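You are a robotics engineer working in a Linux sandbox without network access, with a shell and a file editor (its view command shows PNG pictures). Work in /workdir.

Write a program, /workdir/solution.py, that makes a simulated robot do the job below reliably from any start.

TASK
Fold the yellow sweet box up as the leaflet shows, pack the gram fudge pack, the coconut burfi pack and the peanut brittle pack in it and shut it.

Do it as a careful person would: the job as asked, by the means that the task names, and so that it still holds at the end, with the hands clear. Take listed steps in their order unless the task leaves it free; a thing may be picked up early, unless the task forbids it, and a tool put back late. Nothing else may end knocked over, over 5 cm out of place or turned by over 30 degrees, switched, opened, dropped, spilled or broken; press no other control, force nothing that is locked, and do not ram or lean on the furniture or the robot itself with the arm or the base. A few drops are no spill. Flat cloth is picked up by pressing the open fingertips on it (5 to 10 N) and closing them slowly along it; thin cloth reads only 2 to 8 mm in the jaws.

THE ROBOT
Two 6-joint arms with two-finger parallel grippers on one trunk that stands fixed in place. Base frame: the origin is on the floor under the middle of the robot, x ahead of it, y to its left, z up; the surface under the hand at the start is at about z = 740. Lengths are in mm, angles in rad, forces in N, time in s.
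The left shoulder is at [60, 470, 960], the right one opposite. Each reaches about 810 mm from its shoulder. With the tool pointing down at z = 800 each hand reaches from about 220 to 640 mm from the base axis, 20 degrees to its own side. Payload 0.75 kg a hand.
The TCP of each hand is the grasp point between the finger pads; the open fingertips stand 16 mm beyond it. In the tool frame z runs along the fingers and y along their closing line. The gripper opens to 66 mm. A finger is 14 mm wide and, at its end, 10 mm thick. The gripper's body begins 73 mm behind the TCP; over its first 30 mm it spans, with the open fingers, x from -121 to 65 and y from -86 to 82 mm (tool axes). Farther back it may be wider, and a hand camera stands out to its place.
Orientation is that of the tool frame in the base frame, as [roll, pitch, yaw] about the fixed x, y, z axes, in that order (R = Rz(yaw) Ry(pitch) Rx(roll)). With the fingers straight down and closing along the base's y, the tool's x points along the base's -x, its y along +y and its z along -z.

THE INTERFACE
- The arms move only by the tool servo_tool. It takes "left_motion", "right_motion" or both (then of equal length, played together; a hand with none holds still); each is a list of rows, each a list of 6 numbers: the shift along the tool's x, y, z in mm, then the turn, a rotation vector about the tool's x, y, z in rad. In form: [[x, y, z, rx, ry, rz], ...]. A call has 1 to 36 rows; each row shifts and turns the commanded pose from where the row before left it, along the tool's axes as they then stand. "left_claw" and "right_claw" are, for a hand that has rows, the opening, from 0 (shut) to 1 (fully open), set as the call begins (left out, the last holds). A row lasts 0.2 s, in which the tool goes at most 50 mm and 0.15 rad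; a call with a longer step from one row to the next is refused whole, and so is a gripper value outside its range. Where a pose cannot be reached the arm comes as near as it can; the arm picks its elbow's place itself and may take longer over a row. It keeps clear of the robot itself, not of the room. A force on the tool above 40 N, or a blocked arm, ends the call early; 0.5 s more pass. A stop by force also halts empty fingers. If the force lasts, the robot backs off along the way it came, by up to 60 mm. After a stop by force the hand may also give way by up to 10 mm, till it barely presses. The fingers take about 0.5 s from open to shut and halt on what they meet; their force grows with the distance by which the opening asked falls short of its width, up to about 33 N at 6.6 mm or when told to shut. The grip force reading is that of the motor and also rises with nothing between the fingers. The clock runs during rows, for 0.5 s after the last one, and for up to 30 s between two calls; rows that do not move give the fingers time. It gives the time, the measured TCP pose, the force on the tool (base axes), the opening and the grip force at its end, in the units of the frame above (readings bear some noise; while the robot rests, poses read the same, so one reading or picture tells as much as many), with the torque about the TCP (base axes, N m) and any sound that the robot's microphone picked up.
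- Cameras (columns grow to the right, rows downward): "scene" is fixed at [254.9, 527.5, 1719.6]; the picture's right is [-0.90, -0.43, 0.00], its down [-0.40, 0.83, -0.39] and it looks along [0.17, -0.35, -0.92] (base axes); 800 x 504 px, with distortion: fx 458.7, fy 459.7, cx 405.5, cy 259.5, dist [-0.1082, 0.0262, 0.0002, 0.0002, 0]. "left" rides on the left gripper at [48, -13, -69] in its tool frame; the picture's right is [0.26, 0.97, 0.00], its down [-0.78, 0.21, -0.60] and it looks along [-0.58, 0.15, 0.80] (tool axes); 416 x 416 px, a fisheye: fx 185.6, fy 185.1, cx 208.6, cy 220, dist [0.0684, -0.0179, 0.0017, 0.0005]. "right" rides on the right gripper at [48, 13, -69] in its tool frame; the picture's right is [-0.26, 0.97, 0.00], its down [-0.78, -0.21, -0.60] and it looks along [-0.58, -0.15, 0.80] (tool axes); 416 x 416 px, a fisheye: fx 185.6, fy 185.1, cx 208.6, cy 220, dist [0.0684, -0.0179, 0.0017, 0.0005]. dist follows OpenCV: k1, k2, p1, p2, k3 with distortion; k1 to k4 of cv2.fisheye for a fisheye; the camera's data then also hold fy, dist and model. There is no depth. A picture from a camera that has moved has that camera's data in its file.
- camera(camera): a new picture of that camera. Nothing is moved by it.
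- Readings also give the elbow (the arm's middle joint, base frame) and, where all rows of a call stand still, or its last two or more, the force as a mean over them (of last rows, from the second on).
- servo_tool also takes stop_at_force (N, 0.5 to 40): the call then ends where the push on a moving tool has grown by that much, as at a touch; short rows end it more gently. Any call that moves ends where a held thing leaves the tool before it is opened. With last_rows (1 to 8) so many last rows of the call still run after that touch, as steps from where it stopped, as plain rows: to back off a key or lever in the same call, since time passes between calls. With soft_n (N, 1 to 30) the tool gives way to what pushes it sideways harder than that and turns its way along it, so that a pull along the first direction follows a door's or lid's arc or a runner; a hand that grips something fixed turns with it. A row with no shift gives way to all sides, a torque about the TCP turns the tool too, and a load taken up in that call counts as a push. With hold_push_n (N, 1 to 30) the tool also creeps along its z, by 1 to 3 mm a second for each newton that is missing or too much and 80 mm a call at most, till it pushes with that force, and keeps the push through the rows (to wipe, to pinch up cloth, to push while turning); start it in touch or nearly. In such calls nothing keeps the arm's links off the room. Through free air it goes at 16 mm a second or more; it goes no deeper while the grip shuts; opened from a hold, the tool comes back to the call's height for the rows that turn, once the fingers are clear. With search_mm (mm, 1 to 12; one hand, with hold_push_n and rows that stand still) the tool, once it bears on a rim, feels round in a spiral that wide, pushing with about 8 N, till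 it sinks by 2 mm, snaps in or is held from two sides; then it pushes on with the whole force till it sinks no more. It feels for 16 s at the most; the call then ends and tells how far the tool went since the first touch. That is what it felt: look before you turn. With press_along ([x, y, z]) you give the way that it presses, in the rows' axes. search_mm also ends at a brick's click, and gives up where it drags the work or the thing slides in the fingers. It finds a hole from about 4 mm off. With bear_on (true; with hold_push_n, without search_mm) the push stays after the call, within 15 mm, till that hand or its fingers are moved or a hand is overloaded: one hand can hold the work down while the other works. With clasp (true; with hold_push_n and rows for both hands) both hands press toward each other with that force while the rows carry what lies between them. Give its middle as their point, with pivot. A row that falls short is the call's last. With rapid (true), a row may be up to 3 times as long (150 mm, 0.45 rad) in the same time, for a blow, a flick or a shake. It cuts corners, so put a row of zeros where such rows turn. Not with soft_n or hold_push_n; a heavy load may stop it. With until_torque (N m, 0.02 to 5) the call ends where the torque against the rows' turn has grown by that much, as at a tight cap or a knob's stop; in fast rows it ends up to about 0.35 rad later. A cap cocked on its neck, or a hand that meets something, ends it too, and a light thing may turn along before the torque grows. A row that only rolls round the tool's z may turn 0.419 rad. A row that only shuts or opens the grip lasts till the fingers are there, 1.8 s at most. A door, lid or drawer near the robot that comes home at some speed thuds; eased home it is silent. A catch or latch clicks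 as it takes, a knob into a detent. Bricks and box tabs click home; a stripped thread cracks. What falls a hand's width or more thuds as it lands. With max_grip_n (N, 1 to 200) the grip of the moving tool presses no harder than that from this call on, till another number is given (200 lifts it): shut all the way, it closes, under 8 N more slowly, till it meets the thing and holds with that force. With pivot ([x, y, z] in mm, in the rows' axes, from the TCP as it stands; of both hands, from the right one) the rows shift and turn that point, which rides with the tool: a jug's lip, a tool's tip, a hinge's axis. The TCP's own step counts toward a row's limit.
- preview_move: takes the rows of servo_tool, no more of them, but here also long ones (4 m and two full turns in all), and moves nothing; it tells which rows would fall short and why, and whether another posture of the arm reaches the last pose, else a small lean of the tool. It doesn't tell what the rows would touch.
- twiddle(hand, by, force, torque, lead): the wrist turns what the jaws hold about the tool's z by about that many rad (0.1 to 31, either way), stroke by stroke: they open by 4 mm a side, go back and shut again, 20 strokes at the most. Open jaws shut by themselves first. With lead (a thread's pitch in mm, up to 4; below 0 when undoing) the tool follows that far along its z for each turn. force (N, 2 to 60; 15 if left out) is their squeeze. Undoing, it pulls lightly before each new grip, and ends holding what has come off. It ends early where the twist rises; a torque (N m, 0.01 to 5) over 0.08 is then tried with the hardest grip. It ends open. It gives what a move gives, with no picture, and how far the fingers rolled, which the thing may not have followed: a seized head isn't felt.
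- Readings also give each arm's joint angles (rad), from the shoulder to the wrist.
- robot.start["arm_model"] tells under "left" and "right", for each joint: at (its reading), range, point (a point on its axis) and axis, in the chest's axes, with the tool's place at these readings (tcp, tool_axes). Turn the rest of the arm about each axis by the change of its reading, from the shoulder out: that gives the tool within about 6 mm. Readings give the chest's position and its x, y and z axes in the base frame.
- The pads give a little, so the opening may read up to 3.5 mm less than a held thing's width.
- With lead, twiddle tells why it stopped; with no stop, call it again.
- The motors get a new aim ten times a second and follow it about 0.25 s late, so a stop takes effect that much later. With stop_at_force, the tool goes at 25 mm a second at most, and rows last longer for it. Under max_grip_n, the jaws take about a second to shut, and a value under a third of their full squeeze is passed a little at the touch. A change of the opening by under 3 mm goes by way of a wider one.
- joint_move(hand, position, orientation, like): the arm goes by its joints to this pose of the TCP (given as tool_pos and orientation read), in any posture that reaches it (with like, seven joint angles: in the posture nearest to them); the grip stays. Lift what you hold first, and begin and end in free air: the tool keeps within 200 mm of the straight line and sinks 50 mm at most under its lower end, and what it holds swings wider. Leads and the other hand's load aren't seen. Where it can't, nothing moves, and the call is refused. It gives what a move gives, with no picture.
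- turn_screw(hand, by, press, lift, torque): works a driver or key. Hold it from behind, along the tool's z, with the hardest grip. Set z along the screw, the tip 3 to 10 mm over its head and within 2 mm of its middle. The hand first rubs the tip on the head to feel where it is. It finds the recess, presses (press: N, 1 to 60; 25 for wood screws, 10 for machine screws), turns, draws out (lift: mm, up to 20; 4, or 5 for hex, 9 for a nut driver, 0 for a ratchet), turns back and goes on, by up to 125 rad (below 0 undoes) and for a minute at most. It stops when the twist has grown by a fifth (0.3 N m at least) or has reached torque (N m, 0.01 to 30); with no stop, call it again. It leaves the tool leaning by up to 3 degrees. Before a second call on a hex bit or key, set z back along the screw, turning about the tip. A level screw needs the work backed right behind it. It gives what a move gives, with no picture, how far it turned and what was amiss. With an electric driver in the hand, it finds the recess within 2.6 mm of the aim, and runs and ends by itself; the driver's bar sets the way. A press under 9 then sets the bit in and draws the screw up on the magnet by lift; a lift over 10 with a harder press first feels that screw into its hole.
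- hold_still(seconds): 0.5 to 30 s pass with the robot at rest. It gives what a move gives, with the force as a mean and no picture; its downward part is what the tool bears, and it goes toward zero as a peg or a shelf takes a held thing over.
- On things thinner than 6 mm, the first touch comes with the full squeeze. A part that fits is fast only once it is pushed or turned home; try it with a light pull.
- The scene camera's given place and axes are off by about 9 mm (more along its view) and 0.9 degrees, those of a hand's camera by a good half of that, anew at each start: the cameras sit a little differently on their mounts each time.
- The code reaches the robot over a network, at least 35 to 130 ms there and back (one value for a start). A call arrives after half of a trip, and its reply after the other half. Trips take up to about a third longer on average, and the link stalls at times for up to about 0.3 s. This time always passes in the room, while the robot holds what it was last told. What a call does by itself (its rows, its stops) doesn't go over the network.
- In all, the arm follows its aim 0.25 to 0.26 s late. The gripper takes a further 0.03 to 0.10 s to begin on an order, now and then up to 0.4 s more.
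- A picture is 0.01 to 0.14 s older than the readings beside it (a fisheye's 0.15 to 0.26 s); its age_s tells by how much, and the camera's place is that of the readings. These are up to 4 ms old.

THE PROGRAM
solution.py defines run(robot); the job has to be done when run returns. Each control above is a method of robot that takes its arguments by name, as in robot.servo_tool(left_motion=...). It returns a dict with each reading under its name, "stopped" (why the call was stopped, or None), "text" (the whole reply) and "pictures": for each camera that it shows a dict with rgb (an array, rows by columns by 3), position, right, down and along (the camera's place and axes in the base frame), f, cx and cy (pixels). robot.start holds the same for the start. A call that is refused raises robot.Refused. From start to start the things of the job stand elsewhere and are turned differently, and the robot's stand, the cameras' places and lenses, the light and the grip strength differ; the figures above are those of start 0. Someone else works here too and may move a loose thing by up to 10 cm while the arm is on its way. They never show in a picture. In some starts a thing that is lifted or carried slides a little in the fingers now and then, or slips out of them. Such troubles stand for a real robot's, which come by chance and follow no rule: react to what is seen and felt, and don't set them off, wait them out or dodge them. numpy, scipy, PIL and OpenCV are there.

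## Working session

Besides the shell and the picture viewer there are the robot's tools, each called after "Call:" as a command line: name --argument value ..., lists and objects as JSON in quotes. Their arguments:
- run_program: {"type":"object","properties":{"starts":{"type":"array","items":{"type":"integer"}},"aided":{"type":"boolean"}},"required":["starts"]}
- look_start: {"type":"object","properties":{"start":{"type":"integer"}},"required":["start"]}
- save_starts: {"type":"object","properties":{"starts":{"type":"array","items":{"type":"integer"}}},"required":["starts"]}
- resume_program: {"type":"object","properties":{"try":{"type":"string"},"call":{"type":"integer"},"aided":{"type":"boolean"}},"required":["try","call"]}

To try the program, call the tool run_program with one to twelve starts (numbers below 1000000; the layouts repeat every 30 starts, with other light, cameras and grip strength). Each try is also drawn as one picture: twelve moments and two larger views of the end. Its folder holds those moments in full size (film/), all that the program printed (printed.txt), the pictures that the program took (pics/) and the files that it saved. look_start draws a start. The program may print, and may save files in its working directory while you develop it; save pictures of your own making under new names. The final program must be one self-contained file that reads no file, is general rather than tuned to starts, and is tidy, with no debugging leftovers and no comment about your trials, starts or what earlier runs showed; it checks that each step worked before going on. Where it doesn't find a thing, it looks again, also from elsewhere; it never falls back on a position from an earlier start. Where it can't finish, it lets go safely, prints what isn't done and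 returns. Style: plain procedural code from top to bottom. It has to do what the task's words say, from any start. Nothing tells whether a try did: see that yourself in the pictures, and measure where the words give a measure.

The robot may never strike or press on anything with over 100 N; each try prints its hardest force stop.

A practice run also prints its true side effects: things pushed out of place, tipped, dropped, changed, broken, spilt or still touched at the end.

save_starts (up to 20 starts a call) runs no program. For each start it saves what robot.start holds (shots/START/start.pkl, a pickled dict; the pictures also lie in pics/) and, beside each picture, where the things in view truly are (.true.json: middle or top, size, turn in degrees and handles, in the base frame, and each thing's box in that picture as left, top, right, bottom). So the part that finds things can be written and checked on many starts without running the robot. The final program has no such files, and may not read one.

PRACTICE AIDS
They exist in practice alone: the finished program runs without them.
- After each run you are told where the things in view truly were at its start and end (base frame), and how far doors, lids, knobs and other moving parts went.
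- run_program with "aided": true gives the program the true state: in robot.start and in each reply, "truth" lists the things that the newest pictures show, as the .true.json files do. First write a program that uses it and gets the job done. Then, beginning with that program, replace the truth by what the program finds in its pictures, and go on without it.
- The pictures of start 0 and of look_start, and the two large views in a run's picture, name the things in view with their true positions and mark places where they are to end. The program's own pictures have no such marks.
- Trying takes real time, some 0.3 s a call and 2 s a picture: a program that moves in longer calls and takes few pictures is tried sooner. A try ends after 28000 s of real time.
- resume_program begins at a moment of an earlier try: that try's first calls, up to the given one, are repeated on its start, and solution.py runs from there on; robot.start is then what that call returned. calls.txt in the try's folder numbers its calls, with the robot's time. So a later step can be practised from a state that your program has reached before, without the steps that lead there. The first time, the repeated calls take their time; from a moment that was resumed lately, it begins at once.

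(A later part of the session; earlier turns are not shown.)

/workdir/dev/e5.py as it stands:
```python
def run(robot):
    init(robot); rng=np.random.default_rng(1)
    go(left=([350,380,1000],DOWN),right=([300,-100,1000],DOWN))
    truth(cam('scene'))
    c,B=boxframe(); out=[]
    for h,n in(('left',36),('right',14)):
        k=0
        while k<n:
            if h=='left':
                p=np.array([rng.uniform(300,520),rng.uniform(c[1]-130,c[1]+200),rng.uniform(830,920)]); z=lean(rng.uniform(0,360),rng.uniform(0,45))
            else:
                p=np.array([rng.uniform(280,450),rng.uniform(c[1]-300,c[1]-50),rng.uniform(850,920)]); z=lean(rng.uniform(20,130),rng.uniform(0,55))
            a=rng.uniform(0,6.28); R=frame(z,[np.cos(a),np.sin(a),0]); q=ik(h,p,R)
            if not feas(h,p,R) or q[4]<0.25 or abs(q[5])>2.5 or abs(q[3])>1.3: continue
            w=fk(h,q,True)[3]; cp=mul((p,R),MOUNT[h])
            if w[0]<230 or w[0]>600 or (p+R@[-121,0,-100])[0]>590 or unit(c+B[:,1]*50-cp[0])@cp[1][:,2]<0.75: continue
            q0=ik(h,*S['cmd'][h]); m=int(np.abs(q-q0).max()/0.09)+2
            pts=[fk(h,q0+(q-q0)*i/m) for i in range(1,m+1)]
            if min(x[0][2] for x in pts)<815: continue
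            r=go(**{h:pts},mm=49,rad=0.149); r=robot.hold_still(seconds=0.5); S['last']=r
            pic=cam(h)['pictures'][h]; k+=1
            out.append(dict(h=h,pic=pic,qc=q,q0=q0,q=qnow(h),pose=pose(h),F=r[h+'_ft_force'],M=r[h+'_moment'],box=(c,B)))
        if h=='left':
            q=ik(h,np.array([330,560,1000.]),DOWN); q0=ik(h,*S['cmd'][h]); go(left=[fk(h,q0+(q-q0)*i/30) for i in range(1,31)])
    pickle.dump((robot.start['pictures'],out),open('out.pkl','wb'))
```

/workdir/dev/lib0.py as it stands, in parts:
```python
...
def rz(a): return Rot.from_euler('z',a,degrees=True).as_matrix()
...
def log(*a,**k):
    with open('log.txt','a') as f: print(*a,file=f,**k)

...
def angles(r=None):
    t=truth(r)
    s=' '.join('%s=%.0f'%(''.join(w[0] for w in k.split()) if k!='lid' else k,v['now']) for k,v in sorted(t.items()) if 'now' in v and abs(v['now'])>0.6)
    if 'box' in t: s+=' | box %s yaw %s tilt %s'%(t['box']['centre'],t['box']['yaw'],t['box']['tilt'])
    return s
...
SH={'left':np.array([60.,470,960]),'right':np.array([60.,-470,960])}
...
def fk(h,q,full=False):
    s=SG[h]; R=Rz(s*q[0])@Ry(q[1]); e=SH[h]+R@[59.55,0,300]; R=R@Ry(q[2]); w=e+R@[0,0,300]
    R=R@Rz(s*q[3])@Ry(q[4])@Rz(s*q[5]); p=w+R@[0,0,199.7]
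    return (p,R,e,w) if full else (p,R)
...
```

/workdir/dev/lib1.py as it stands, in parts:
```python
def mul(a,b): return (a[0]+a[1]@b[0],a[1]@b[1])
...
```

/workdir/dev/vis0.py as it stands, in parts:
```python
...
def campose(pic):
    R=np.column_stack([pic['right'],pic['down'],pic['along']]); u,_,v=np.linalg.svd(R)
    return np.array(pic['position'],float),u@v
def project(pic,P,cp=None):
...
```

```bash
cd /workdir; cat > tmp/c2.py <<'E'
exec(open('dev/lib0.py').read()); exec(open('dev/vis0.py').read()); exec(open('dev/lib1.py').read())
ALL=pickle.load(open('tmp/cal.pkl','rb')); np.set_printoptions(precision=2)
def grav(h,q):
    def U(q):
        p,R,e,w=fk(h,q,True); s=SH[h]
        return 9.81e-3*(0.8*(s[2]+0.72*(e[2]-s[2]))+0.8*(e[2]+0.55*(w[2]-e[2]))+0.9*(w+R@[-12,0,90])[2])
    return np.array([-(U(q+1e-4*np.eye(6)[i])-U(q))/1e-4 for i in range(6)])
for k,D in ALL.items():
  h=k[1]
  if h=='right': continue
  for o in D: o['g']=grav(h,o['q']); o['s']=np.sign(o['qc']-o['q0']); o['e']=o['qc']-o['q']
  for name,mask in [('off',[]),('grav',['g']),('grav+sg',['g','sg']),('grav+sg+dir',['g','sg','s']),('all+gain',['g','sg','s','q']),('all+sin',['g','sg','s','q','c'])]:
    def res(x,raw=False):
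        r=[]
        for o in D:
            q=o['q']+np.radians(x[:6]); 
            for j,m in enumerate(mask):
                f={'g':o['g'],'s':o['s'],'sg':np.tanh(o['g']/0.05),'q':np.sin(o['q']),'c':np.cos(o['q'])}[m]; q=q+np.radians(x[15+6*j:21+6*j])*f
            T=mul(fk(h,q),(x[6:9],Rot.from_rotvec(np.radians(x[9:12])).as_matrix()))
            c=o['box'][0]; Z=rz(x[14]); Tt=(c+Z@(o['T'][0]-c)+[x[12],x[13],0],Z@o['T'][1])
            r.append(np.r_[T[0]-Tt[0],3*np.degrees(Rot.from_matrix(T[1]@Tt[1].T).as_rotvec())])
        if raw: return np.array(r)
        return np.r_[np.ravel(r),x[6:9]/1.5,x[9:12]/0.5,x[12:15]/0.3,x[15:]/2]
    r=least_squares(res,np.zeros(15+6*len(mask)),loss='soft_l1'); e=res(r.x,True)
    print(k,name,e.std(0)/[1,1,1,3,3,3])
  print(r.x[:15]); print(r.x[15:].reshape(-1,6))
E
python3 tmp/c2.py
```

```text
(28, 'left') off [0.97 0.8  0.58 0.15 0.19 0.14]
(28, 'left') grav [0.96 0.8  0.63 0.15 0.2  0.14]
(28, 'left') grav+sg [0.96 0.8  0.63 0.16 0.2  0.14]
(28, 'left') grav+sg+dir [0.95 0.85 0.63 0.16 0.2  0.14]
(28, 'left') all+gain [1.   0.77 0.56 0.17 0.21 0.16]
(28, 'left') all+sin [0.87 0.7  0.56 0.18 0.22 0.18]
[-0.62 -0.    1.68  2.15 -2.18  2.18 -0.37  0.05  0.5  -0.04  0.24 -0.    0.32 -0.18 -0.38]
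[[-0.   -0.27 -0.01  0.46 -0.19 -0.08]
 [ 0.    0.   -0.    0.04 -0.02 -0.07]
 [-0.01  0.01 -0.   -0.01 -0.01 -0.02]
 [ 0.53  1.57 -0.21  0.25 -0.33 -0.1 ]
 [ 0.13  0.49  0.76 -0.21  0.45  0.02]]
(8, 'left') off [0.75 0.47 0.66 0.16 0.13 0.11]
(8, 'left') grav [0.6  0.47 0.7  0.17 0.14 0.1 ]
(8, 'left') grav+sg [0.6  0.46 0.7  0.17 0.14 0.1 ]
(8, 'left') grav+sg+dir [0.59 0.46 0.69 0.17 0.15 0.1 ]
(8, 'left') all+gain [0.5  0.48 0.54 0.17 0.13 0.11]
(8, 'left') all+sin [0.49 0.45 0.53 0.16 0.14 0.12]
[ 0.3   2.08 -0.64  0.47 -0.8   0.53 -0.43  0.3   0.43 -0.23 -0.25  0.    0.11 -0.09  0.15]
[[-0.   -0.32  0.32  0.18 -0.33 -0.06]
 [ 0.   -0.   -0.   -0.01  0.02 -0.09]
 [ 0.01 -0.01  0.01  0.   -0.02  0.03]
 [-0.17  1.41  0.04  0.02  0.19 -0.07]
 [-0.28 -0.6   0.14 -0.17  0.06 -0.08]]
(6, 'left') off [0.61 0.61 1.21 0.19 0.16 0.13]
(6, 'left') grav [0.44 0.61 1.21 0.18 0.15 0.13]
(6, 'left') grav+sg [0.45 0.6  1.21 0.19 0.15 0.13]
(6, 'left') grav+sg+dir [0.44 0.59 1.21 0.19 0.15 0.13]
(6, 'left') all+gain [0.45 0.58 1.17 0.2  0.14 0.13]
(6, 'left') all+sin [0.41 0.58 1.15 0.19 0.14 0.12]
[ 2.5   1.03 -0.78 -4.08 -1.11 -2.23 -0.25  0.42  0.34 -0.77 -0.36 -0.    0.04  0.02 -0.89]
[[ 0.    0.05  0.24 -0.1   0.12 -0.02]
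 [ 0.    0.   -0.    0.01  0.08  0.03]
 [ 0.01 -0.03 -0.01  0.02  0.01  0.03]
 [-0.34 -0.87  0.09  0.02  0.46 -0.07]
 [-0.41 -0.89  0.08 -0.55 -0.13  0.07]]
```

```bash
cd /workdir
cat > tmp/c3.py <<'E'
exec(open('tmp/c2.py').read().split('for k,D')[0])
for k,D in ALL.items():
  h=k[1]; print(k)
  for j in range(6):
    A=[];b=[]
    for o in D:
        if abs(o['qc'][j]-o['q0'][j])<0.06: continue
        g=grav(h,o['q'])[j]; s=np.sign(o['qc'][j]-o['q0'][j]); A.append([s,g,s*abs(g)]); b.append(np.degrees(o['q'][j]-o['qc'][j]))
    A=np.array(A);b=np.array(b); x=np.linalg.lstsq(A[:,:2],b,rcond=None)[0]; x3=np.linalg.lstsq(A,b,rcond=None)[0]
    print('  ',j,len(b),x,round((A[:,:2]@x-b).std(),2),x3,round((A@x3-b).std(),2))
E
python3 tmp/c3.py
```

```text
(28, 'left')
   0 30 [-0.17  0.  ] 0.11 [-0.17  0.    0.  ] 0.11
   1 29 [-0.91  0.09] 0.27 [-0.09  0.1  -0.12] 0.23
   2 33 [-0.25 -0.08] 0.33 [ 0.13 -0.08 -0.12] 0.33
   3 27 [-0.37 -1.81] 0.26 [-0.4  -1.64  0.3 ] 0.26
   4 34 [-0.19 -0.62] 0.26 [-0.17 -0.68 -0.12] 0.26
   5 35 [-0.06 -0.34] 0.23 [ 0.01 -1.05 -3.85] 0.23
(28, 'right')
   0 7 [-0.11  0.  ] 0.09 [-0.11  0.    0.  ] 0.09
   1 11 [-1.04  0.05] 0.2 [-0.51  0.05 -0.06] 0.19
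   2 13 [-0.38  0.02] 0.25 [-0.47  0.02  0.02] 0.25
   3 13 [-0.32 -0.66] 0.41 [-0.41  2.03  3.11] 0.4
   4 13 [-0.15  0.35] 0.2 [-0.06  0.31 -0.34] 0.19
   5 11 [-0.27 -1.88] 0.37 [-0.34 -1.68  1.64] 0.37
(8, 'left')
   0 29 [-0.16  0.  ] 0.12 [-0.16  0.    0.  ] 0.12
   1 31 [-0.91  0.06] 0.21 [-0.74  0.06 -0.03] 0.21
   2 32 [-0.25 -0.05] 0.26 [-0.76 -0.05  0.16] 0.25
   3 34 [-0.05 -0.36] 0.35 [-0.01 -0.46 -0.32] 0.35
   4 32 [-0.32 -0.59] 0.19 [-0.3  -0.76 -0.27] 0.19
   5 35 [-0.17 -3.73] 0.33 [-0.14 -3.89 -1.33] 0.33
(8, 'right')
   0 8 [-0.14  0.  ] 0.06 [-0.14  0.    0.  ] 0.06
   1 12 [-1.13  0.05] 0.13 [-0.18  0.06 -0.1 ] 0.12
   2 13 [-0.23  0.  ] 0.22 [-1.3   0.01  0.26] 0.21
   3 13 [-0.01  0.92] 0.35 [ 0.04 -1.05 -2.16] 0.34
   4 14 [-0.13  0.36] 0.19 [-0.22  0.38  0.26] 0.19
   5 13 [-0.16 -0.13] 0.35 [-0.14  0.26 -0.88] 0.35
(6, 'left')
   0 28 [-0.16  0.  ] 0.12 [-0.16  0.    0.  ] 0.12
   1 31 [-0.95  0.05] 0.38 [-0.73  0.05 -0.03] 0.38
   2 30 [-0.21 -0.07] 0.59 [-1.28 -0.06  0.33] 0.58
   3 31 [-0.04 -0.15] 0.36 [ 0.04 -0.33 -0.61] 0.35
   4 30 [-0.21 -0.54] 0.37 [-0.17 -0.7  -0.33] 0.37
   5 35 [-0.34 -4.44] 0.31 [-0.22 -5.55 -6.33] 0.31
(6, 'right')
   0 10 [-0.19  0.  ] 0.09 [-0.19  0.    0.  ] 0.09
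   1 12 [-1.21  0.18] 0.09 [-1.73  0.18  0.05] 0.09
   2 12 [-0.41  0.07] 0.34 [ 3.25  0.04 -0.91] 0.3
   3 13 [0.54 3.32] 0.59 [ 0.54  1.66 -1.66] 0.59
   4 14 [-0.21 -0.06] 0.31 [-0.48  0.04  0.93] 0.27
   5 13 [-0.1   0.69] 0.51 [-0.09  0.76 -0.24] 0.51
```

```bash
cd /workdir; cat > tmp/c4.py <<'E'
exec(open('tmp/c2.py').read().split('for k,D')[0])
def jac(h,q):
    p,R=fk(h,q); J=[]
    for i in range(6):
        p2,R2=fk(h,q+1e-5*np.eye(6)[i]); J.append(np.r_[(p2-p)/1e3,Rot.from_matrix(R2@R.T).as_rotvec()]/1e-5)
    return np.array(J).T
for k,D in ALL.items():
  h=k[1]
  if h=='right' and k[0]!=8: continue
  print(k)
  tau=np.array([-jac(h,o['q']).T@np.r_[o['F'],o['M']] for o in D]); e=np.array([o['qc']-o['q'] for o in D]); g=np.array([grav(h,o['q']) for o in D])
  for j in range(6):
    A=np.c_[e[:,j],g[:,j],np.ones(len(e))]; x=np.linalg.lstsq(A,tau[:,j],rcond=None)[0]; print('  ',j,x,round((A@x-tau[:,j]).std(),2),round(tau[:,j].std(),2))
E
python3 tmp/c4.py
```

```text
(28, 'left')
   0 [10.29  0.    0.19] 0.58 0.58
   1 [-6.51 -0.04 -0.22] 0.45 0.47
   2 [178.48  -4.01  12.36] 2.12 2.71
   3 [15.83 -0.16  0.07] 0.21 0.22
   4 [-71.78   3.89   0.14] 1.52 1.72
   5 [ 3.91  0.46 -0.02] 0.04 0.04
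(8, 'left')
   0 [33.24  0.    0.13] 0.61 0.62
   1 [ 8.81 -0.07  0.17] 0.6 0.62
   2 [283.72  -3.43  10.32] 1.81 2.66
   3 [18.89  0.01  0.07] 0.22 0.25
   4 [-82.26   2.59  -0.09] 1.52 1.69
   5 [ 2.15 -0.17 -0.01] 0.05 0.05
(8, 'right')
   0 [175.25   0.    -0.33] 0.8 0.92
   1 [ 6.71 -0.04 -0.36] 0.99 0.99
   2 [359.37  -0.72   2.78] 2.05 2.84
   3 [ 0.71 -0.64  0.02] 0.15 0.19
   4 [-88.74   2.87  -1.59] 2.21 2.31
   5 [5.39 0.1  0.01] 0.05 0.06
(6, 'left')
   0 [8.14 0.   0.09] 0.56 0.56
   1 [14.36 -0.21  1.07] 0.63 0.71
   2 [96.16 -4.94 15.94] 2.55 3.0
   3 [ 5.41  0.11 -0.02] 0.24 0.24
   4 [-26.25   3.95   0.22] 1.76 1.95
   5 [0.36 0.09 0.01] 0.04 0.04
```

```bash
cd /workdir; mkdir -p src; cat > src/a_arm.py <<'E'
"""Folds the yellow sweet box, packs the three sweet packs in it and shuts it.

Lengths are in mm. Poses are 4 x 4 matrices. The box frame has its origin in the
middle of the box's floor, x to the right and y toward the lid.
"""
import cv2
import numpy as np
from scipy.ndimage import map_coordinates
from scipy.optimize import least_squares
from scipy.spatial.transform import Rotation, Slerp

TABLE = 740.0
HANDS = ("left", "right")
SIDE = {"left": -1.0, "right": 1.0}
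UP = np.array([0.0, 0.0, 1.0])

UPPER_ARM, ELBOW_OFFSET, FOREARM, HAND_LENGTH = 300.0, 59.55, 300.0, 199.7
JOINT_LOW = np.array([-3.054, -1.815, 0.22, -3.054, -1.832, -3.054])
JOINT_HIGH = np.array([3.054, 1.221, 3.106, 3.054, 2.199, 3.054])
JOINT_STIFFNESS = np.array([43.0, 265.0, 227.0, 10.4, 37.0, 10.4])
TIP, PAD, OPENING = 16.0, 10.0, 66.0

world = {}


class Trouble(Exception):
    """A step did not work and cannot be put right."""


# ---------------------------------------------------------------- geometry

def unit(v):
    v = np.asarray(v, float)
    return v / np.linalg.norm(v)


def sind(degrees):
    return np.sin(np.radians(degrees))


def cosd(degrees):
    return np.cos(np.radians(degrees))


def wrap(degrees):
    return (degrees + 180.0) % 360.0 - 180.0


def rot_y(a):
    c, s = np.cos(a), np.sin(a)
    return np.array([[c, 0, s], [0, 1, 0], [-s, 0, c]])


def rot_z(a):
    c, s = np.cos(a), np.sin(a)
    return np.array([[c, -s, 0], [s, c, 0], [0, 0, 1]])


def rotation(vector):
    return cv2.Rodrigues(np.asarray(vector, float))[0]


def rotation_vector(matrix):
    return Rotation.from_matrix(matrix).as_rotvec()


def pose(position=(0, 0, 0), axes=np.eye(3)):
    result = np.eye(4)
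    result[:3, :3], result[:3, 3] = axes, position
    return result


def inverse(p):
    return pose(-p[:3, :3].T @ p[:3, 3], p[:3, :3].T)


def apply(p, points):
    return np.asarray(points, float) @ p[:3, :3].T + p[:3, 3]


def turn_about(point, axis, degrees):
    axes = rotation(unit(axis) * np.radians(degrees))
    return pose(point - axes @ np.asarray(point, float), axes)


def flat_pose(x, y, yaw, z=TABLE):
    return pose((x, y, z), rot_z(np.radians(yaw)))


def tool_axes(along, closing):
    z = unit(along)
    y = unit(closing - z * (np.asarray(closing, float) @ z))
    return np.column_stack([np.cross(y, z), y, z])


def leaning(heading, tilt):
    """The direction that points down, tilted toward a heading."""
    return np.array([cosd(heading) * sind(tilt), sind(heading) * sind(tilt), -cosd(tilt)])


def tool_at(point, axes, spot=(0, 0, TIP)):
    """The tool pose that puts a spot of the tool on a point."""
    return pose(np.asarray(point, float) - axes @ np.asarray(spot, float), axes)


def raised(p, height):
    return pose(UP * height) @ p


# ---------------------------------------------------------------- the arms

def arm_points(hand, q):
    """The tool pose, the elbow and the wrist for these joint angles."""
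    axes = rot_z(SIDE[hand] * q[0]) @ rot_y(q[1])
    elbow = world["shoulder"][hand] + axes @ [ELBOW_OFFSET, 0, UPPER_ARM]
    axes = axes @ rot_y(q[2])
    wrist = elbow + axes[:, 2] * FOREARM
    axes = axes @ rot_z(SIDE[hand] * q[3]) @ rot_y(q[4]) @ rot_z(SIDE[hand] * q[5])
    return pose(wrist + axes[:, 2] * HAND_LENGTH, axes), elbow, wrist


def forward(hand, q):
    return arm_points(hand, q)[0]


def joints_for(hand, p, near=None):
    """The joint angles for a tool pose; beyond reach, those of the stretched arm."""
    wrist = p[:3, 3] - p[:3, 2] * HAND_LENGTH - world["shoulder"][hand]
    upper, skew = np.hypot(ELBOW_OFFSET, UPPER_ARM), np.arctan2(ELBOW_OFFSET, UPPER_ARM)
    bend = np.arccos(np.clip((wrist @ wrist - upper ** 2 - FOREARM ** 2) / (2 * upper * FOREARM), -1, 1))
    heading = np.arctan2(wrist[1], wrist[0])
    lift = (np.arctan2(np.hypot(wrist[0], wrist[1]), wrist[2]) - skew
            - np.arctan2(FOREARM * np.sin(bend), upper + FOREARM * np.cos(bend)))
    m = (rot_z(heading) @ rot_y(lift + bend + skew)).T @ p[:3, :3]
    s = SIDE[hand]
    options = [np.array([s * heading, lift, bend + skew, s * np.arctan2(g * m[1, 2], g * m[0, 2]),
                         g * np.arccos(np.clip(m[2, 2], -1, 1)), s * np.arctan2(g * m[2, 1], -g * m[2, 0])])
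               for g in (1, -1)]
    if near is None:
        return options[0]
    for q in options:
        q[3::2] += 2 * np.pi * np.round((near[3::2] - q[3::2]) / (2 * np.pi))
    return min(options, key=lambda q: np.abs(q - near).sum())


def jacobian(hand, q):
    """The tool's shift (m) and turn per joint angle."""
    here = forward(hand, q)
    columns = []
    for step in 1e-5 * np.eye(6):
        there = forward(hand, q + step)
        spin = there[:3, :3] @ here[:3, :3].T
        columns.append(np.r_[(there[:3, 3] - here[:3, 3]) / 1000, spin[2, 1], spin[0, 2], spin[1, 0]] / 1e-5)
    return np.array(columns).T


def read_pose(hand):
    reply = world["reply"]
    return pose(reply[hand + "_tool_pos"], Rotation.from_euler("xyz", reply[hand + "_orientation"]).as_matrix())


def read_joints(hand):
    coarse = np.delete(world["reply"][hand + "_joint angles"], 2)
    fine = joints_for(hand, read_pose(hand), coarse)
    return fine if np.abs(fine - coarse).max() < 0.02 else coarse


def true_joints(hand):
    return read_joints(hand) + world["offset"][hand]


def true_pose(hand):
    return forward(hand, true_joints(hand))


def aimed_pose(hand):
    return forward(hand, world["aim"][hand])


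def gap(hand):
    return world["reply"][hand + "_finger_gap"]


def friction_and_sag(hand, q):
    """How far each joint lags behind its command, and how far the weight pulls it."""
    tool, elbow, wrist = arm_points(hand, q)
    out = rot_z(SIDE[hand] * q[0])[:, 0]
    levers = (np.array([elbow, wrist, tool[:3, 3]]) - world["shoulder"][hand]) @ out
    load = levers @ [0.0092, 0.0092, 0.004]
    lag = np.radians([0.15, 0.125 * load, 0.25, 0.15, 0.22, 0.15])
    return lag, np.radians([0, 0.07 * load, 0.1, 0, 0, 0])


def start_arms(robot):
    start = robot.start
    world.update(robot=robot, reply=start, sounds="")
    world["shoulder"] = {h: np.array(start["arm_model"][h]["point"][1]) + [0, 0, 960] for h in HANDS}
    for key in ("offset", "lead", "trim"):
        world[key] = {h: np.zeros(6) for h in HANDS}
    world["push"] = {h: np.zeros(3) for h in HANDS}
    world["aim"] = {h: read_joints(h) for h in HANDS}
    world["command"] = {h: read_pose(h) for h in HANDS}


def between(a, b, count):
    turns = Slerp([0, 1], Rotation.from_matrix([a[:3, :3], b[:3, :3]]))
    return [pose(a[:3, 3] + (b[:3, 3] - a[:3, 3]) * t, turns(t).as_matrix())
            for t in np.arange(1, count + 1) / count]


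def steps_between(a, b, step, turn):
    angle = np.linalg.norm(rotation_vector(a[:3, :3].T @ b[:3, :3]))
    return max(1, int(np.ceil(max(np.linalg.norm(b[:3, 3] - a[:3, 3]) / step, angle / turn) - 1e-6)))


def joint_path(hand, poses, step=25.0, turn=0.1):
    """Joint angles along straight lines through the poses."""
    q, path = world["aim"][hand], []
    last = forward(hand, q)
    for goal in poses:
        for p in between(last, goal, steps_between(last, goal, step, turn)):
            q = joints_for(hand, p, q)
            path.append(q)
        last = goal
    return path


def command_for(hand, q):
    """The pose to command so that the soft joints come to q and press with the hand's push."""
    lag, sag = friction_and_sag(hand, q)
    world["lead"][hand] = np.clip(world["lead"][hand] + 12 * (q - world["aim"][hand]), -lag, lag)
    world["aim"][hand] = q
    spring = jacobian(hand, q)[:3].T @ world["push"][hand] / JOINT_STIFFNESS
    return forward(hand, q - world["offset"][hand] + world["lead"][hand] + world["trim"][hand] + spring - sag)


def play(paths, grips=None, **options):
    """Plays joint paths, one entry a row. Returns False if the robot stopped them early."""
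    count = max(len(path) for path in paths.values())
    rows = {hand: [] for hand in paths}
    for i in range(count):
        goals = {h: command_for(h, path[min(i, len(path) - 1)]) for h, path in paths.items()}
        parts = max(steps_between(world["command"][h], goals[h], 48.0, 0.145) for h in paths)
        for hand in paths:
            for p in between(world["command"][hand], goals[hand], parts):
                step = inverse(world["command"][hand]) @ p
                rows[hand].append(np.r_[step[:3, 3], rotation_vector(step[:3, :3])].tolist())
                world["command"][hand] = p
    for first in range(0, max(len(r) for r in rows.values()), 36):
        call = {hand + "_motion": rows[hand][first:first + 36] for hand in paths}
        for hand, width in (grips or {}).items():
            call[hand + "_claw"] = float(np.clip(width / OPENING, 0, 1))
        world["reply"] = reply = world["robot"].servo_tool(**call, **options)
        world["sounds"] += str(reply.get("sound", ""))
        if reply["stopped"]:
            for hand in paths:
                world["command"][hand] = read_pose(hand)
                world["aim"][hand] = true_joints(hand)
                world["lead"][hand], world["trim"][hand] = np.zeros(6), np.zeros(6)
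                world["push"][hand] = np.zeros(3)
            return False
    return True


def move(hand, *poses, grip=None, step=25.0, turn=0.1, wait=0, **options):
    """Moves a hand along straight lines; the grip (mm) is set as the move begins."""
    path = joint_path(hand, poses, step, turn) or [world["aim"][hand]]
    return play({hand: path + [path[-1]] * wait}, None if grip is None else {hand: grip}, **options)


def set_grip(hand, width, wait=2, **options):
    return move(hand, grip=width, wait=wait, **options)


def press(hand, force):
    """Leans the hand on what it touches with this force (N, base axes)."""
    before = world["push"][hand]
    for share in (0.5, 1.0):
        world["push"][hand] = before + (np.asarray(force, float) - before) * share
        if not move(hand):
            return False
    return True


def settle(hand, tolerance=0.8, tries=4):
    """Trims the command until the hand, in free air, stands where it is aimed."""
    for _ in range(tries):
        q = world["aim"][hand]
        miss = q - true_joints(hand)
        effect = jacobian(hand, q) * miss
        if np.linalg.norm(effect[:3].sum(1)) * 1000 < tolerance and np.linalg.norm(effect[3:].sum(1)) < 0.008:
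            return
        matters = np.maximum(np.linalg.norm(effect[:3], axis=0) * 1000, np.abs(miss) * 120) > 0.4 * tolerance
        lead = np.where(matters, np.sign(miss) * friction_and_sag(hand, q)[0], world["lead"][hand])
        onward = matters & (lead * world["lead"][hand] > 0)
        trim = world["trim"][hand] + np.where(onward, miss, np.where(matters, 0.5 * miss, 0))
        world["trim"][hand], world["lead"][hand] = np.clip(trim, -0.04, 0.04), lead
        move(hand)


def swing_path(hand, goal):
    """A path that is straight in the joints."""
    q, target = world["aim"][hand], joints_for(hand, goal)
    count = int(max(np.abs(target - q).max() / 0.11, np.linalg.norm(goal[:3, 3] - aimed_pose(hand)[:3, 3]) / 32)) + 1
    world["trim"][hand] = np.zeros(6)
    return [q + (target - q) * (i + 1) / count for i in range(count)]


def swing(hand, goal, grip=None):
    return play({hand: swing_path(hand, goal)}, None if grip is None else {hand: grip})
E
cat > src/b_cam.py <<'E'


# ---------------------------------------------------------------- cameras

def given_camera(picture):
    axes = np.column_stack([picture["right"], picture["down"], picture["along"]])
    return pose(picture["position"], Rotation.from_matrix(axes).as_matrix())


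def project(picture, camera, points):
    q = (np.asarray(points, float) - camera[:3, 3]) @ camera[:3, :3]
    k = picture["dist"]
    if picture["model"] == "fisheye":
        radius = np.hypot(q[..., 0], q[..., 1]) + 1e-9
        t = np.minimum(np.arctan2(radius, q[..., 2]), 1.7)
        scale = t * (1 + t ** 2 * (k[0] + t ** 2 * (k[1] + t ** 2 * (k[2] + t ** 2 * k[3])))) / radius
        x, y = q[..., 0] * scale, q[..., 1] * scale
    else:
        depth = np.maximum(q[..., 2], 1e-3)
        a, b = q[..., 0] / depth, q[..., 1] / depth
        r2 = np.minimum(a * a + b * b, 3.0)
        scale = 1 + r2 * (k[0] + r2 * (k[1] + r2 * k[4]))
        x = a * scale + 2 * k[2] * a * b + k[3] * (r2 + 2 * a * a)
        y = b * scale + k[2] * (r2 + 2 * b * b) + 2 * k[3] * a * b
    return np.stack([picture["f"] * x + picture["cx"], picture["fy"] * y + picture["cy"]], -1)


def sample(image, pixels):
    return map_coordinates(image, [pixels[..., 1], pixels[..., 0]], order=1)


def prepare(picture, name):
    """Adds to a picture what the searches need, and the arms' readings at that moment."""
    rgb = cv2.GaussianBlur(picture["rgb"].astype(np.float32), (0, 0), 0.7)
    return dict(picture, name=name, smooth=rgb, bright=rgb.max(-1),
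                yellow=(rgb[..., 1] - rgb[..., 2]) / (rgb[..., 1] + rgb[..., 2] + 8),
                joints={h: read_joints(h) for h in HANDS}, gaps={h: gap(h) for h in HANDS})


def look(name):
    if name in HANDS:
        world["reply"] = world["robot"].hold_still(seconds=0.5)
    return prepare(world["robot"].camera(camera=name)["pictures"][name], name)


def camera_of(picture):
    name = picture["name"]
    if name == "scene":
        return world["mount"][name]
    return forward(name, picture["joints"][name] + world["offset"][name]) @ world["mount"][name]


def nudged(p, change):
    return pose(p[:3, 3] + change[:3], rotation(change[3:6]) @ p[:3, :3])


def image_normals(picture, camera, points, tangents, outward):
    """The pixels of edge points and the edges' outward normals in the picture."""
    pixels = project(picture, camera, points)
    along = project(picture, camera, points + 0.5 * tangents) - pixels
    normals = np.stack([along[:, 1], -along[:, 0]], -1) / (np.linalg.norm(along, axis=1, keepdims=True) + 1e-9)
    sign = ((project(picture, camera, points + 0.5 * outward) - pixels) * normals).sum(1)
    return pixels, normals * np.where(sign < 0, -1, 1)[:, None]


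def peaks(response, places):
    """The place and height of each row's maximum, and whether it is a true peak."""
    k = np.clip(response.argmax(1), 1, response.shape[1] - 2)
    a, b, c = (response[np.arange(len(k)), k + d] for d in (-1, 0, 1))
    shift = np.clip(0.5 * (a - c) / (a - 2 * b + c - 1e-9), -1, 1) * (places[1] - places[0])
    return places[k] + shift, b, (b >= a) & (b >= c) & (a > 0) & (c > 0)


def top_view(picture, xs, ys, height=TABLE):
    """The picture resampled on a level grid; rows follow xs and columns ys."""
    grid = np.stack(np.meshgrid(xs, ys, [height], indexing="ij"), -1)[:, :, 0]
    pixels = project(picture, camera_of(picture), grid).astype(np.float32)
    return cv2.remap(picture["smooth"], pixels[..., 0], pixels[..., 1], cv2.INTER_LINEAR)


# ---------------------------------------------------------------- calibration

CARD = 1.6
HALF_OUTLINE = np.array([
    (10, -133.2), (94, -133.2), (94, -131.7), (128, -129.5), (151.2, -114.5), (151.2, -66), (151.5, -62.2),
    (169.5, -62.2), (169.5, -59), (245.7, -56), (245.7, -44), (247.6, -43), (247.6, -20), (245.7, -19),
    (245.7, 19), (247.6, 20), (247.6, 43), (245.7, 44), (245.7, 56), (169.5, 59), (169.5, 62.2), (151.5, 62.2),
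    (151.2, 66), (151.2, 115), (128, 130), (98, 132), (98, 137), (110, 141.5), (126.5, 153.5), (151.9, 185),
    (151.9, 226), (87.5, 249), (87.5, 254), (83.7, 254), (83.7, 300), (79.5, 310.5), (73.5, 316.5), (63, 321.2),
    (0, 321.2)])
OUTLINE = np.vstack([HALF_OUTLINE, HALF_OUTLINE[-2::-1] * [-1, 1]])


def edge_samples(corners, spacing=6.0):
    """Points, tangents and outward normals along a counterclockwise chain of corners."""
    points, tangents = [], []
    for a, b in zip(corners[:-1], corners[1:]):
        length = np.linalg.norm(b - a)
        count = max(1, int((length - 3) / spacing)) if length > 7 else 0
        for i in range(count):
            tangents.append(np.r_[(b - a) / length, 0])
            points.append(np.r_[a, 0] + tangents[-1] * (1.5 + (length - 3) * (i + 0.5) / count))
    points, tangents = np.reshape(points, (-1, 3)), np.reshape(tangents, (-1, 3))
    return points, tangents, np.cross(tangents, UP)


def outline_edges(picture, camera, box, reach):
    """Finds the flat blank's outline within reach (pixels) of where it is expected."""
    points, tangents, outward = edge_samples(OUTLINE)
    points = points + UP * CARD
    pixels, normals = image_normals(picture, camera, apply(box, points), tangents @ box[:3, :3].T,
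                                    outward @ box[:3, :3].T)
    places = np.arange(-reach - 2, reach + 2.01, 0.5)
    scan = pixels[:, None] + normals[:, None] * places[:, None]
    yellow, bright = sample(picture["yellow"], scan), sample(picture["bright"], scan)
    alike = np.minimum(bright[:, :-4], bright[:, 4:]) > 0.5 * np.maximum(bright[:, :-4], bright[:, 4:])
    fall = (yellow[:, :-4] - yellow[:, 4:]) * (alike & (yellow[:, :-4] > 0.25) & (yellow[:, 4:] > 0.03))
    shift, height, good = peaks(fall, places[2:-2])
    good &= height > 0.08
    return points[good], (pixels + normals * shift[:, None])[good], normals[good]


def edge_misses(picture, camera, points, pixels, normals):
    return ((project(picture, camera, points) - pixels) * normals).sum(1)


def camera_on_blank(picture, box, reaches):
    """The camera pose that best lays the blank's outline on the picture, and the edges found."""
    guess, change = camera_of(picture), np.zeros(6)
    scale = np.array([20, 20, 20, 0.07, 0.07, 0.07])
    for reach in reaches:
        points, pixels, normals = outline_edges(picture, nudged(guess, change * scale), box, reach)

        def misses(x):
            return np.r_[edge_misses(picture, nudged(guess, x * scale), apply(box, points), pixels, normals), x]

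        change = least_squares(misses, change, loss="cauchy", f_scale=max(0.5, reach / 4)).x
    return (points, pixels, normals), np.abs(misses(change)[:-6])


def finger_edges(hand, opening):
    """Points, tangents and outward directions on the outline of the two fingertips."""
    points, tangents, outward = [], [], []
    for side in (-1, 1):
        far = side * SIDE[hand] > 0
        front, back = np.array([8.56, side * opening / 2, TIP]), np.array([-1.76, side * opening / 2, TIP])
        inside = np.array([3, side * (opening / 2 + 2), 0])
        lines = [(front, unit(back - front), np.linspace(2, 8, 6)),
                 (back, np.array([-0.099 if far else -0.211, 0, -1]), np.linspace(2, 18, 10)),
                 (front, np.array([0.244 if far else 0.218, side * 0.35, -1]), np.linspace(2, 18, 10))]
        for origin, direction, places in lines:
            for t in places:
                points.append(origin + direction * t)
                tangents.append(direction)
                outward.append(unit(points[-1] - inside))
    return np.array(points), np.array(tangents), np.array(outward)


def find_fingers(picture, mount):
    """Finds the open fingertips in a hand's picture; they show how its camera sits."""
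    points, tangents, outward = finger_edges(picture["name"], OPENING)
    normals = image_normals(picture, mount, points, tangents, outward)[1]
    red = picture["smooth"][..., 0]
    shifts = np.stack(np.meshgrid(*[np.arange(-13, 13.1)] * 3), -1).reshape(-1, 3)
    pixels = project(picture, mount, points - shifts[:, None])
    contrast = np.log((sample(red, pixels + 2 * normals) + 25) / (sample(red, pixels - 2 * normals) + 25))
    shift = shifts[np.clip(contrast, -0.5, 0.5).mean(1).argmax()]
    for reach in (4, 2, 2):
        pixels, places = project(picture, mount, points - shift), np.arange(-reach - 1, reach + 1.01, 0.25)
        scan = sample(red, pixels[:, None] + normals[:, None] * places[:, None])
        rise = scan[:, 8:] - scan[:, :-8]
        weight = np.maximum(rise - 0.5 * rise.max(1, keepdims=True), 0) + 1e-9
        pixels = pixels + normals * ((weight * places[4:-4]).sum(1) / weight.sum(1))[:, None]
        good = rise.max(1) > 12
        shift = least_squares(lambda x: np.r_[edge_misses(picture, mount, points - x, pixels, normals) * good, x / 20],
                              shift, loss="cauchy", f_scale=0.5).x
    return shift, (points[good], pixels[good], normals[good])


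def find_blank(pictures):
    """Searches the whole table for the flat blank. Returns x, y, yaw and a score up to 1."""
    cell = 4.0
    xs, ys = np.arange(-200, 1000, cell), np.arange(-450, 1000, cell)
    votes = np.zeros((len(xs), len(ys)), np.float32)
    for picture in pictures:
        rgb = top_view(picture, xs, ys)
        yellow = (rgb[..., 1] - rgb[..., 2]) / (rgb[..., 1] + rgb[..., 2] + 8)
        is_yellow = (yellow > 0.3) & (rgb[..., 1] > 0.68 * rgb[..., 0]) & (rgb[..., 1] < rgb[..., 0] * 1.05)
        votes += np.where(is_yellow, 1, np.where(rgb.max(-1) > 70, -1, 0))
    votes, best, half = np.clip(votes, -1, 1), (0, 0, 0, -1), 88
    for yaw in range(-180, 180, 3):
        corners = OUTLINE @ rot_z(np.radians(yaw))[:2, :2].T / cell + half
        shape = cv2.fillPoly(np.zeros((2 * half + 1, 2 * half + 1), np.float32),
                             [np.round(corners[:, ::-1]).astype(np.int32)], 1)
        template = 2 * shape - cv2.dilate(shape, np.ones((9, 9)))
        scores = cv2.matchTemplate(votes, template, cv2.TM_CCORR) / shape.sum()
        row, column = np.unravel_index(scores.argmax(), scores.shape)
        best = max(best, (xs[row + half], ys[column + half], yaw, scores.max()), key=lambda b: b[3])
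    return best


def calibrate(pictures, fingers):
    """Fits the joints' offsets, the cameras' mounts and the blank's place to pictures of the flat blank."""
    place, mounts = np.array(world["place"]), world["given"]
    scale = np.r_[[20, 20, 5], [0.035] * 12, ([5] * 3 + [0.007] * 3) * 2, [8] * 3 + [0.012] * 3]

    def adopt(x):
        x = x * scale
        world["place"] = place + x[:3]
        world["offset"] = {"left": x[3:9], "right": x[9:15]}
        world["mount"] = {name: nudged(mounts[name], x[i:i + 6])
                          for name, i in (("left", 15), ("right", 21), ("scene", 27))}
        return flat_pose(*world["place"])

    def misses(x):
        box = adopt(x)
        parts = [edge_misses(p, camera_of(p), apply(box, e[0]), e[1], e[2]) for p, e in views]
        parts += [edge_misses(p, world["mount"][p["name"]], *e) for p, e in fingers]
        return np.concatenate(parts + [x])

    views = []
    for picture in pictures:
        edges, miss = camera_on_blank(picture, flat_pose(*place), (24, 16, 10, 6, 4, 2.5))
        if np.sum(miss < 0.7) > max(35, 0.6 * len(miss)):
            views.append((picture, edges))
    x = least_squares(misses, np.zeros(len(scale)), loss="soft_l1", max_nfev=25).x
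    for reach in (4, 2):
        box = adopt(x)
        views = [(p, outline_edges(p, camera_of(p), box, reach)) for p in pictures]
        x = least_squares(misses, x, loss="cauchy", f_scale=0.6, max_nfev=15).x
    box = adopt(x)
    return [np.sum(np.abs(edge_misses(p, camera_of(p), apply(box, e[0]), e[1], e[2])) < 1) for p, e in views]
E
cat > tmp/t.py <<'E'
import pickle,time,json
exec(open('src/a_arm.py').read()); exec(open('src/b_cam.py').read())
np.set_printoptions(precision=2,suppress=True,linewidth=200)
class R: pass
for i in range(30):
    r=R(); r.start=pickle.load(open(f'shots/{i}/start.pkl','rb')); start_arms(r)
    pics={n:prepare(p,n) for n,p in r.start['pictures'].items()}
    world['given']={n:(given_camera(p) if n=='scene' else inverse(read_pose(n))@given_camera(p)) for n,p in pics.items()}; world['mount']=dict(world['given'])
    t=time.time(); b=find_blank([pics['scene'],pics['left']])
    tr=[t for t in json.load(open(f'shots/{i}/pics/000_left.true.json'))['things'] if t['name']=='yellow sweet box'][0]
    print(i,np.array(b)-[*tr['centre'][:2],tr['yaw'],0],[ (lambda o:(o[0].round(0).tolist(),len(o[1][0])))(find_fingers(pics[h],world['given'][h])) for h in HANDS],round(time.time()-t,1))
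E
python3 tmp/t.py
```

```text
0 [ 5.    4.   -1.    0.97] [([-1.0, -2.0, 1.0], 52), ([4.0, -2.0, -3.0], 52)] 4.1
1 [-2.   -2.    2.    1.07] [([5.0, -0.0, -5.0], 52), ([-1.0, 0.0, -5.0], 52)] 3.7
2 [  6.   -10.     1.     1.05] [([1.0, -4.0, -2.0], 48), ([2.0, 5.0, 2.0], 52)] 3.9
3 [ 9.   24.   -5.    1.03] [([-5.0, 1.0, 7.0], 52), ([-6.0, -1.0, 2.0], 52)] 4.0
4 [12.    1.    0.    0.92] [([6.0, -0.0, -8.0], 52), ([1.0, -2.0, -5.0], 52)] 3.6
5 [-2.  20.  -1.   0.9] [([-0.0, 0.0, -2.0], 47), ([1.0, 3.0, 1.0], 52)] 2.8
6 [-26.   -20.     5.     0.79] [([-4.0, 4.0, 0.0], 52), ([6.0, 1.0, 0.0], 52)] 3.0
7 [-6.    9.   -1.    1.07] [([8.0, -3.0, -9.0], 52), ([-3.0, -0.0, 1.0], 52)] 3.2
8 [-1.    6.   -1.    1.08] [([-3.0, -5.0, -3.0], 52), ([1.0, 1.0, -4.0], 52)] 3.3
9 [21.    6.   -1.    1.02] [([4.0, 2.0, -8.0], 52), ([-1.0, 1.0, 0.0], 52)] 3.4
10 [16.   -6.   -1.    0.94] [([-1.0, 0.0, -4.0], 52), ([3.0, 3.0, -10.0], 52)] 3.3
11 [-23.    -6.    -1.     0.91] [([-6.0, 2.0, 19.0], 52), ([0.0, -2.0, -0.0], 52)] 2.6
12 [ -4.   -15.     0.     1.06] [([8.0, 5.0, -7.0], 52), ([5.0, 4.0, 5.0], 52)] 3.2
13 [ 6.   17.    0.    0.95] [([-5.0, 5.0, 7.0], 52), ([6.0, -1.0, -7.0], 52)] 3.9
14 [-26.     9.     4.     0.85] [([-1.0, -3.0, -7.0], 52), ([-1.0, 1.0, 5.0], 52)] 3.5
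15 [12.   25.    0.    0.87] [([2.0, -0.0, 1.0], 52), ([-1.0, 3.0, -0.0], 52)] 3.2
16 [ 2.    2.   -2.    1.06] [([1.0, -5.0, -1.0], 52), ([-8.0, -4.0, 6.0], 52)] 2.9
17 [-11.   -25.     3.     0.95] [([2.0, -3.0, -3.0], 52), ([-4.0, 1.0, 2.0], 52)] 3.5
18 [-30.    -7.     0.     0.81] [([-3.0, 5.0, 0.0], 52), ([-4.0, 3.0, -1.0], 52)] 3.5
19 [-5.    3.   -3.    1.08] [([0.0, 1.0, -3.0], 52), ([-2.0, 1.0, 0.0], 52)] 3.0
20 [ 1.    1.   -4.    1.04] [([-2.0, 1.0, 2.0], 52), ([-7.0, -7.0, 1.0], 52)] 2.9
21 [-4.   -4.    1.    0.74] [([-5.0, 4.0, -1.0], 52), ([4.0, 7.0, -1.0], 52)] 2.9
22 [9.  5.  1.  1.1] [([5.0, -1.0, -6.0], 52), ([-4.0, 3.0, 9.0], 52)] 3.2
23 [-20.   -11.     0.     0.91] [([-2.0, -4.0, 3.0], 52), ([-1.0, 1.0, 1.0], 52)] 3.0
24 [3.   0.   0.   1.09] [([4.0, -4.0, -2.0], 50), ([-2.0, -6.0, -3.0], 52)] 3.0
25 [-17.     0.    -1.     1.01] [([3.0, 0.0, 0.0], 52), ([2.0, -5.0, -2.0], 52)] 2.9
26 [10.    6.    3.    0.99] [([4.0, 2.0, 2.0], 52), ([1.0, 6.0, -1.0], 52)] 2.6
27 [ 20.   -10.    -1.     0.93] [([5.0, -1.0, -4.0], 52), ([-1.0, -2.0, 7.0], 50)] 2.9
28 [ 2.   22.   -4.    1.05] [([-5.0, 5.0, 0.0], 52), ([-4.0, 3.0, 1.0], 52)] 2.9
29 [ 3.   -7.   -2.    0.95] [([1.0, 2.0, 2.0], 52), ([-3.0, 0.0, 0.0], 52)] 2.9
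```

```bash
cd /workdir; ls; wc src/*.py dev/*.py
```

```text
dev
lastlog
pics
runs
shots
solution.py
src
start0
tmp
  310  1419 11337 src/a_arm.py
  232  1529 11776 src/b_cam.py
   15    39   939 dev/e1.py
   18    40   931 dev/e2.py
   23    50  1081 dev/e3.py
   24    55  1241 dev/e4.py
   25    75  1593 dev/e5.py
   96   335  4727 dev/lib0.py
   23    84  1210 dev/lib1.py
   15    61   809 dev/mont.py
   94   273  6588 dev/vis0.py
  875  3960 42232 total
```

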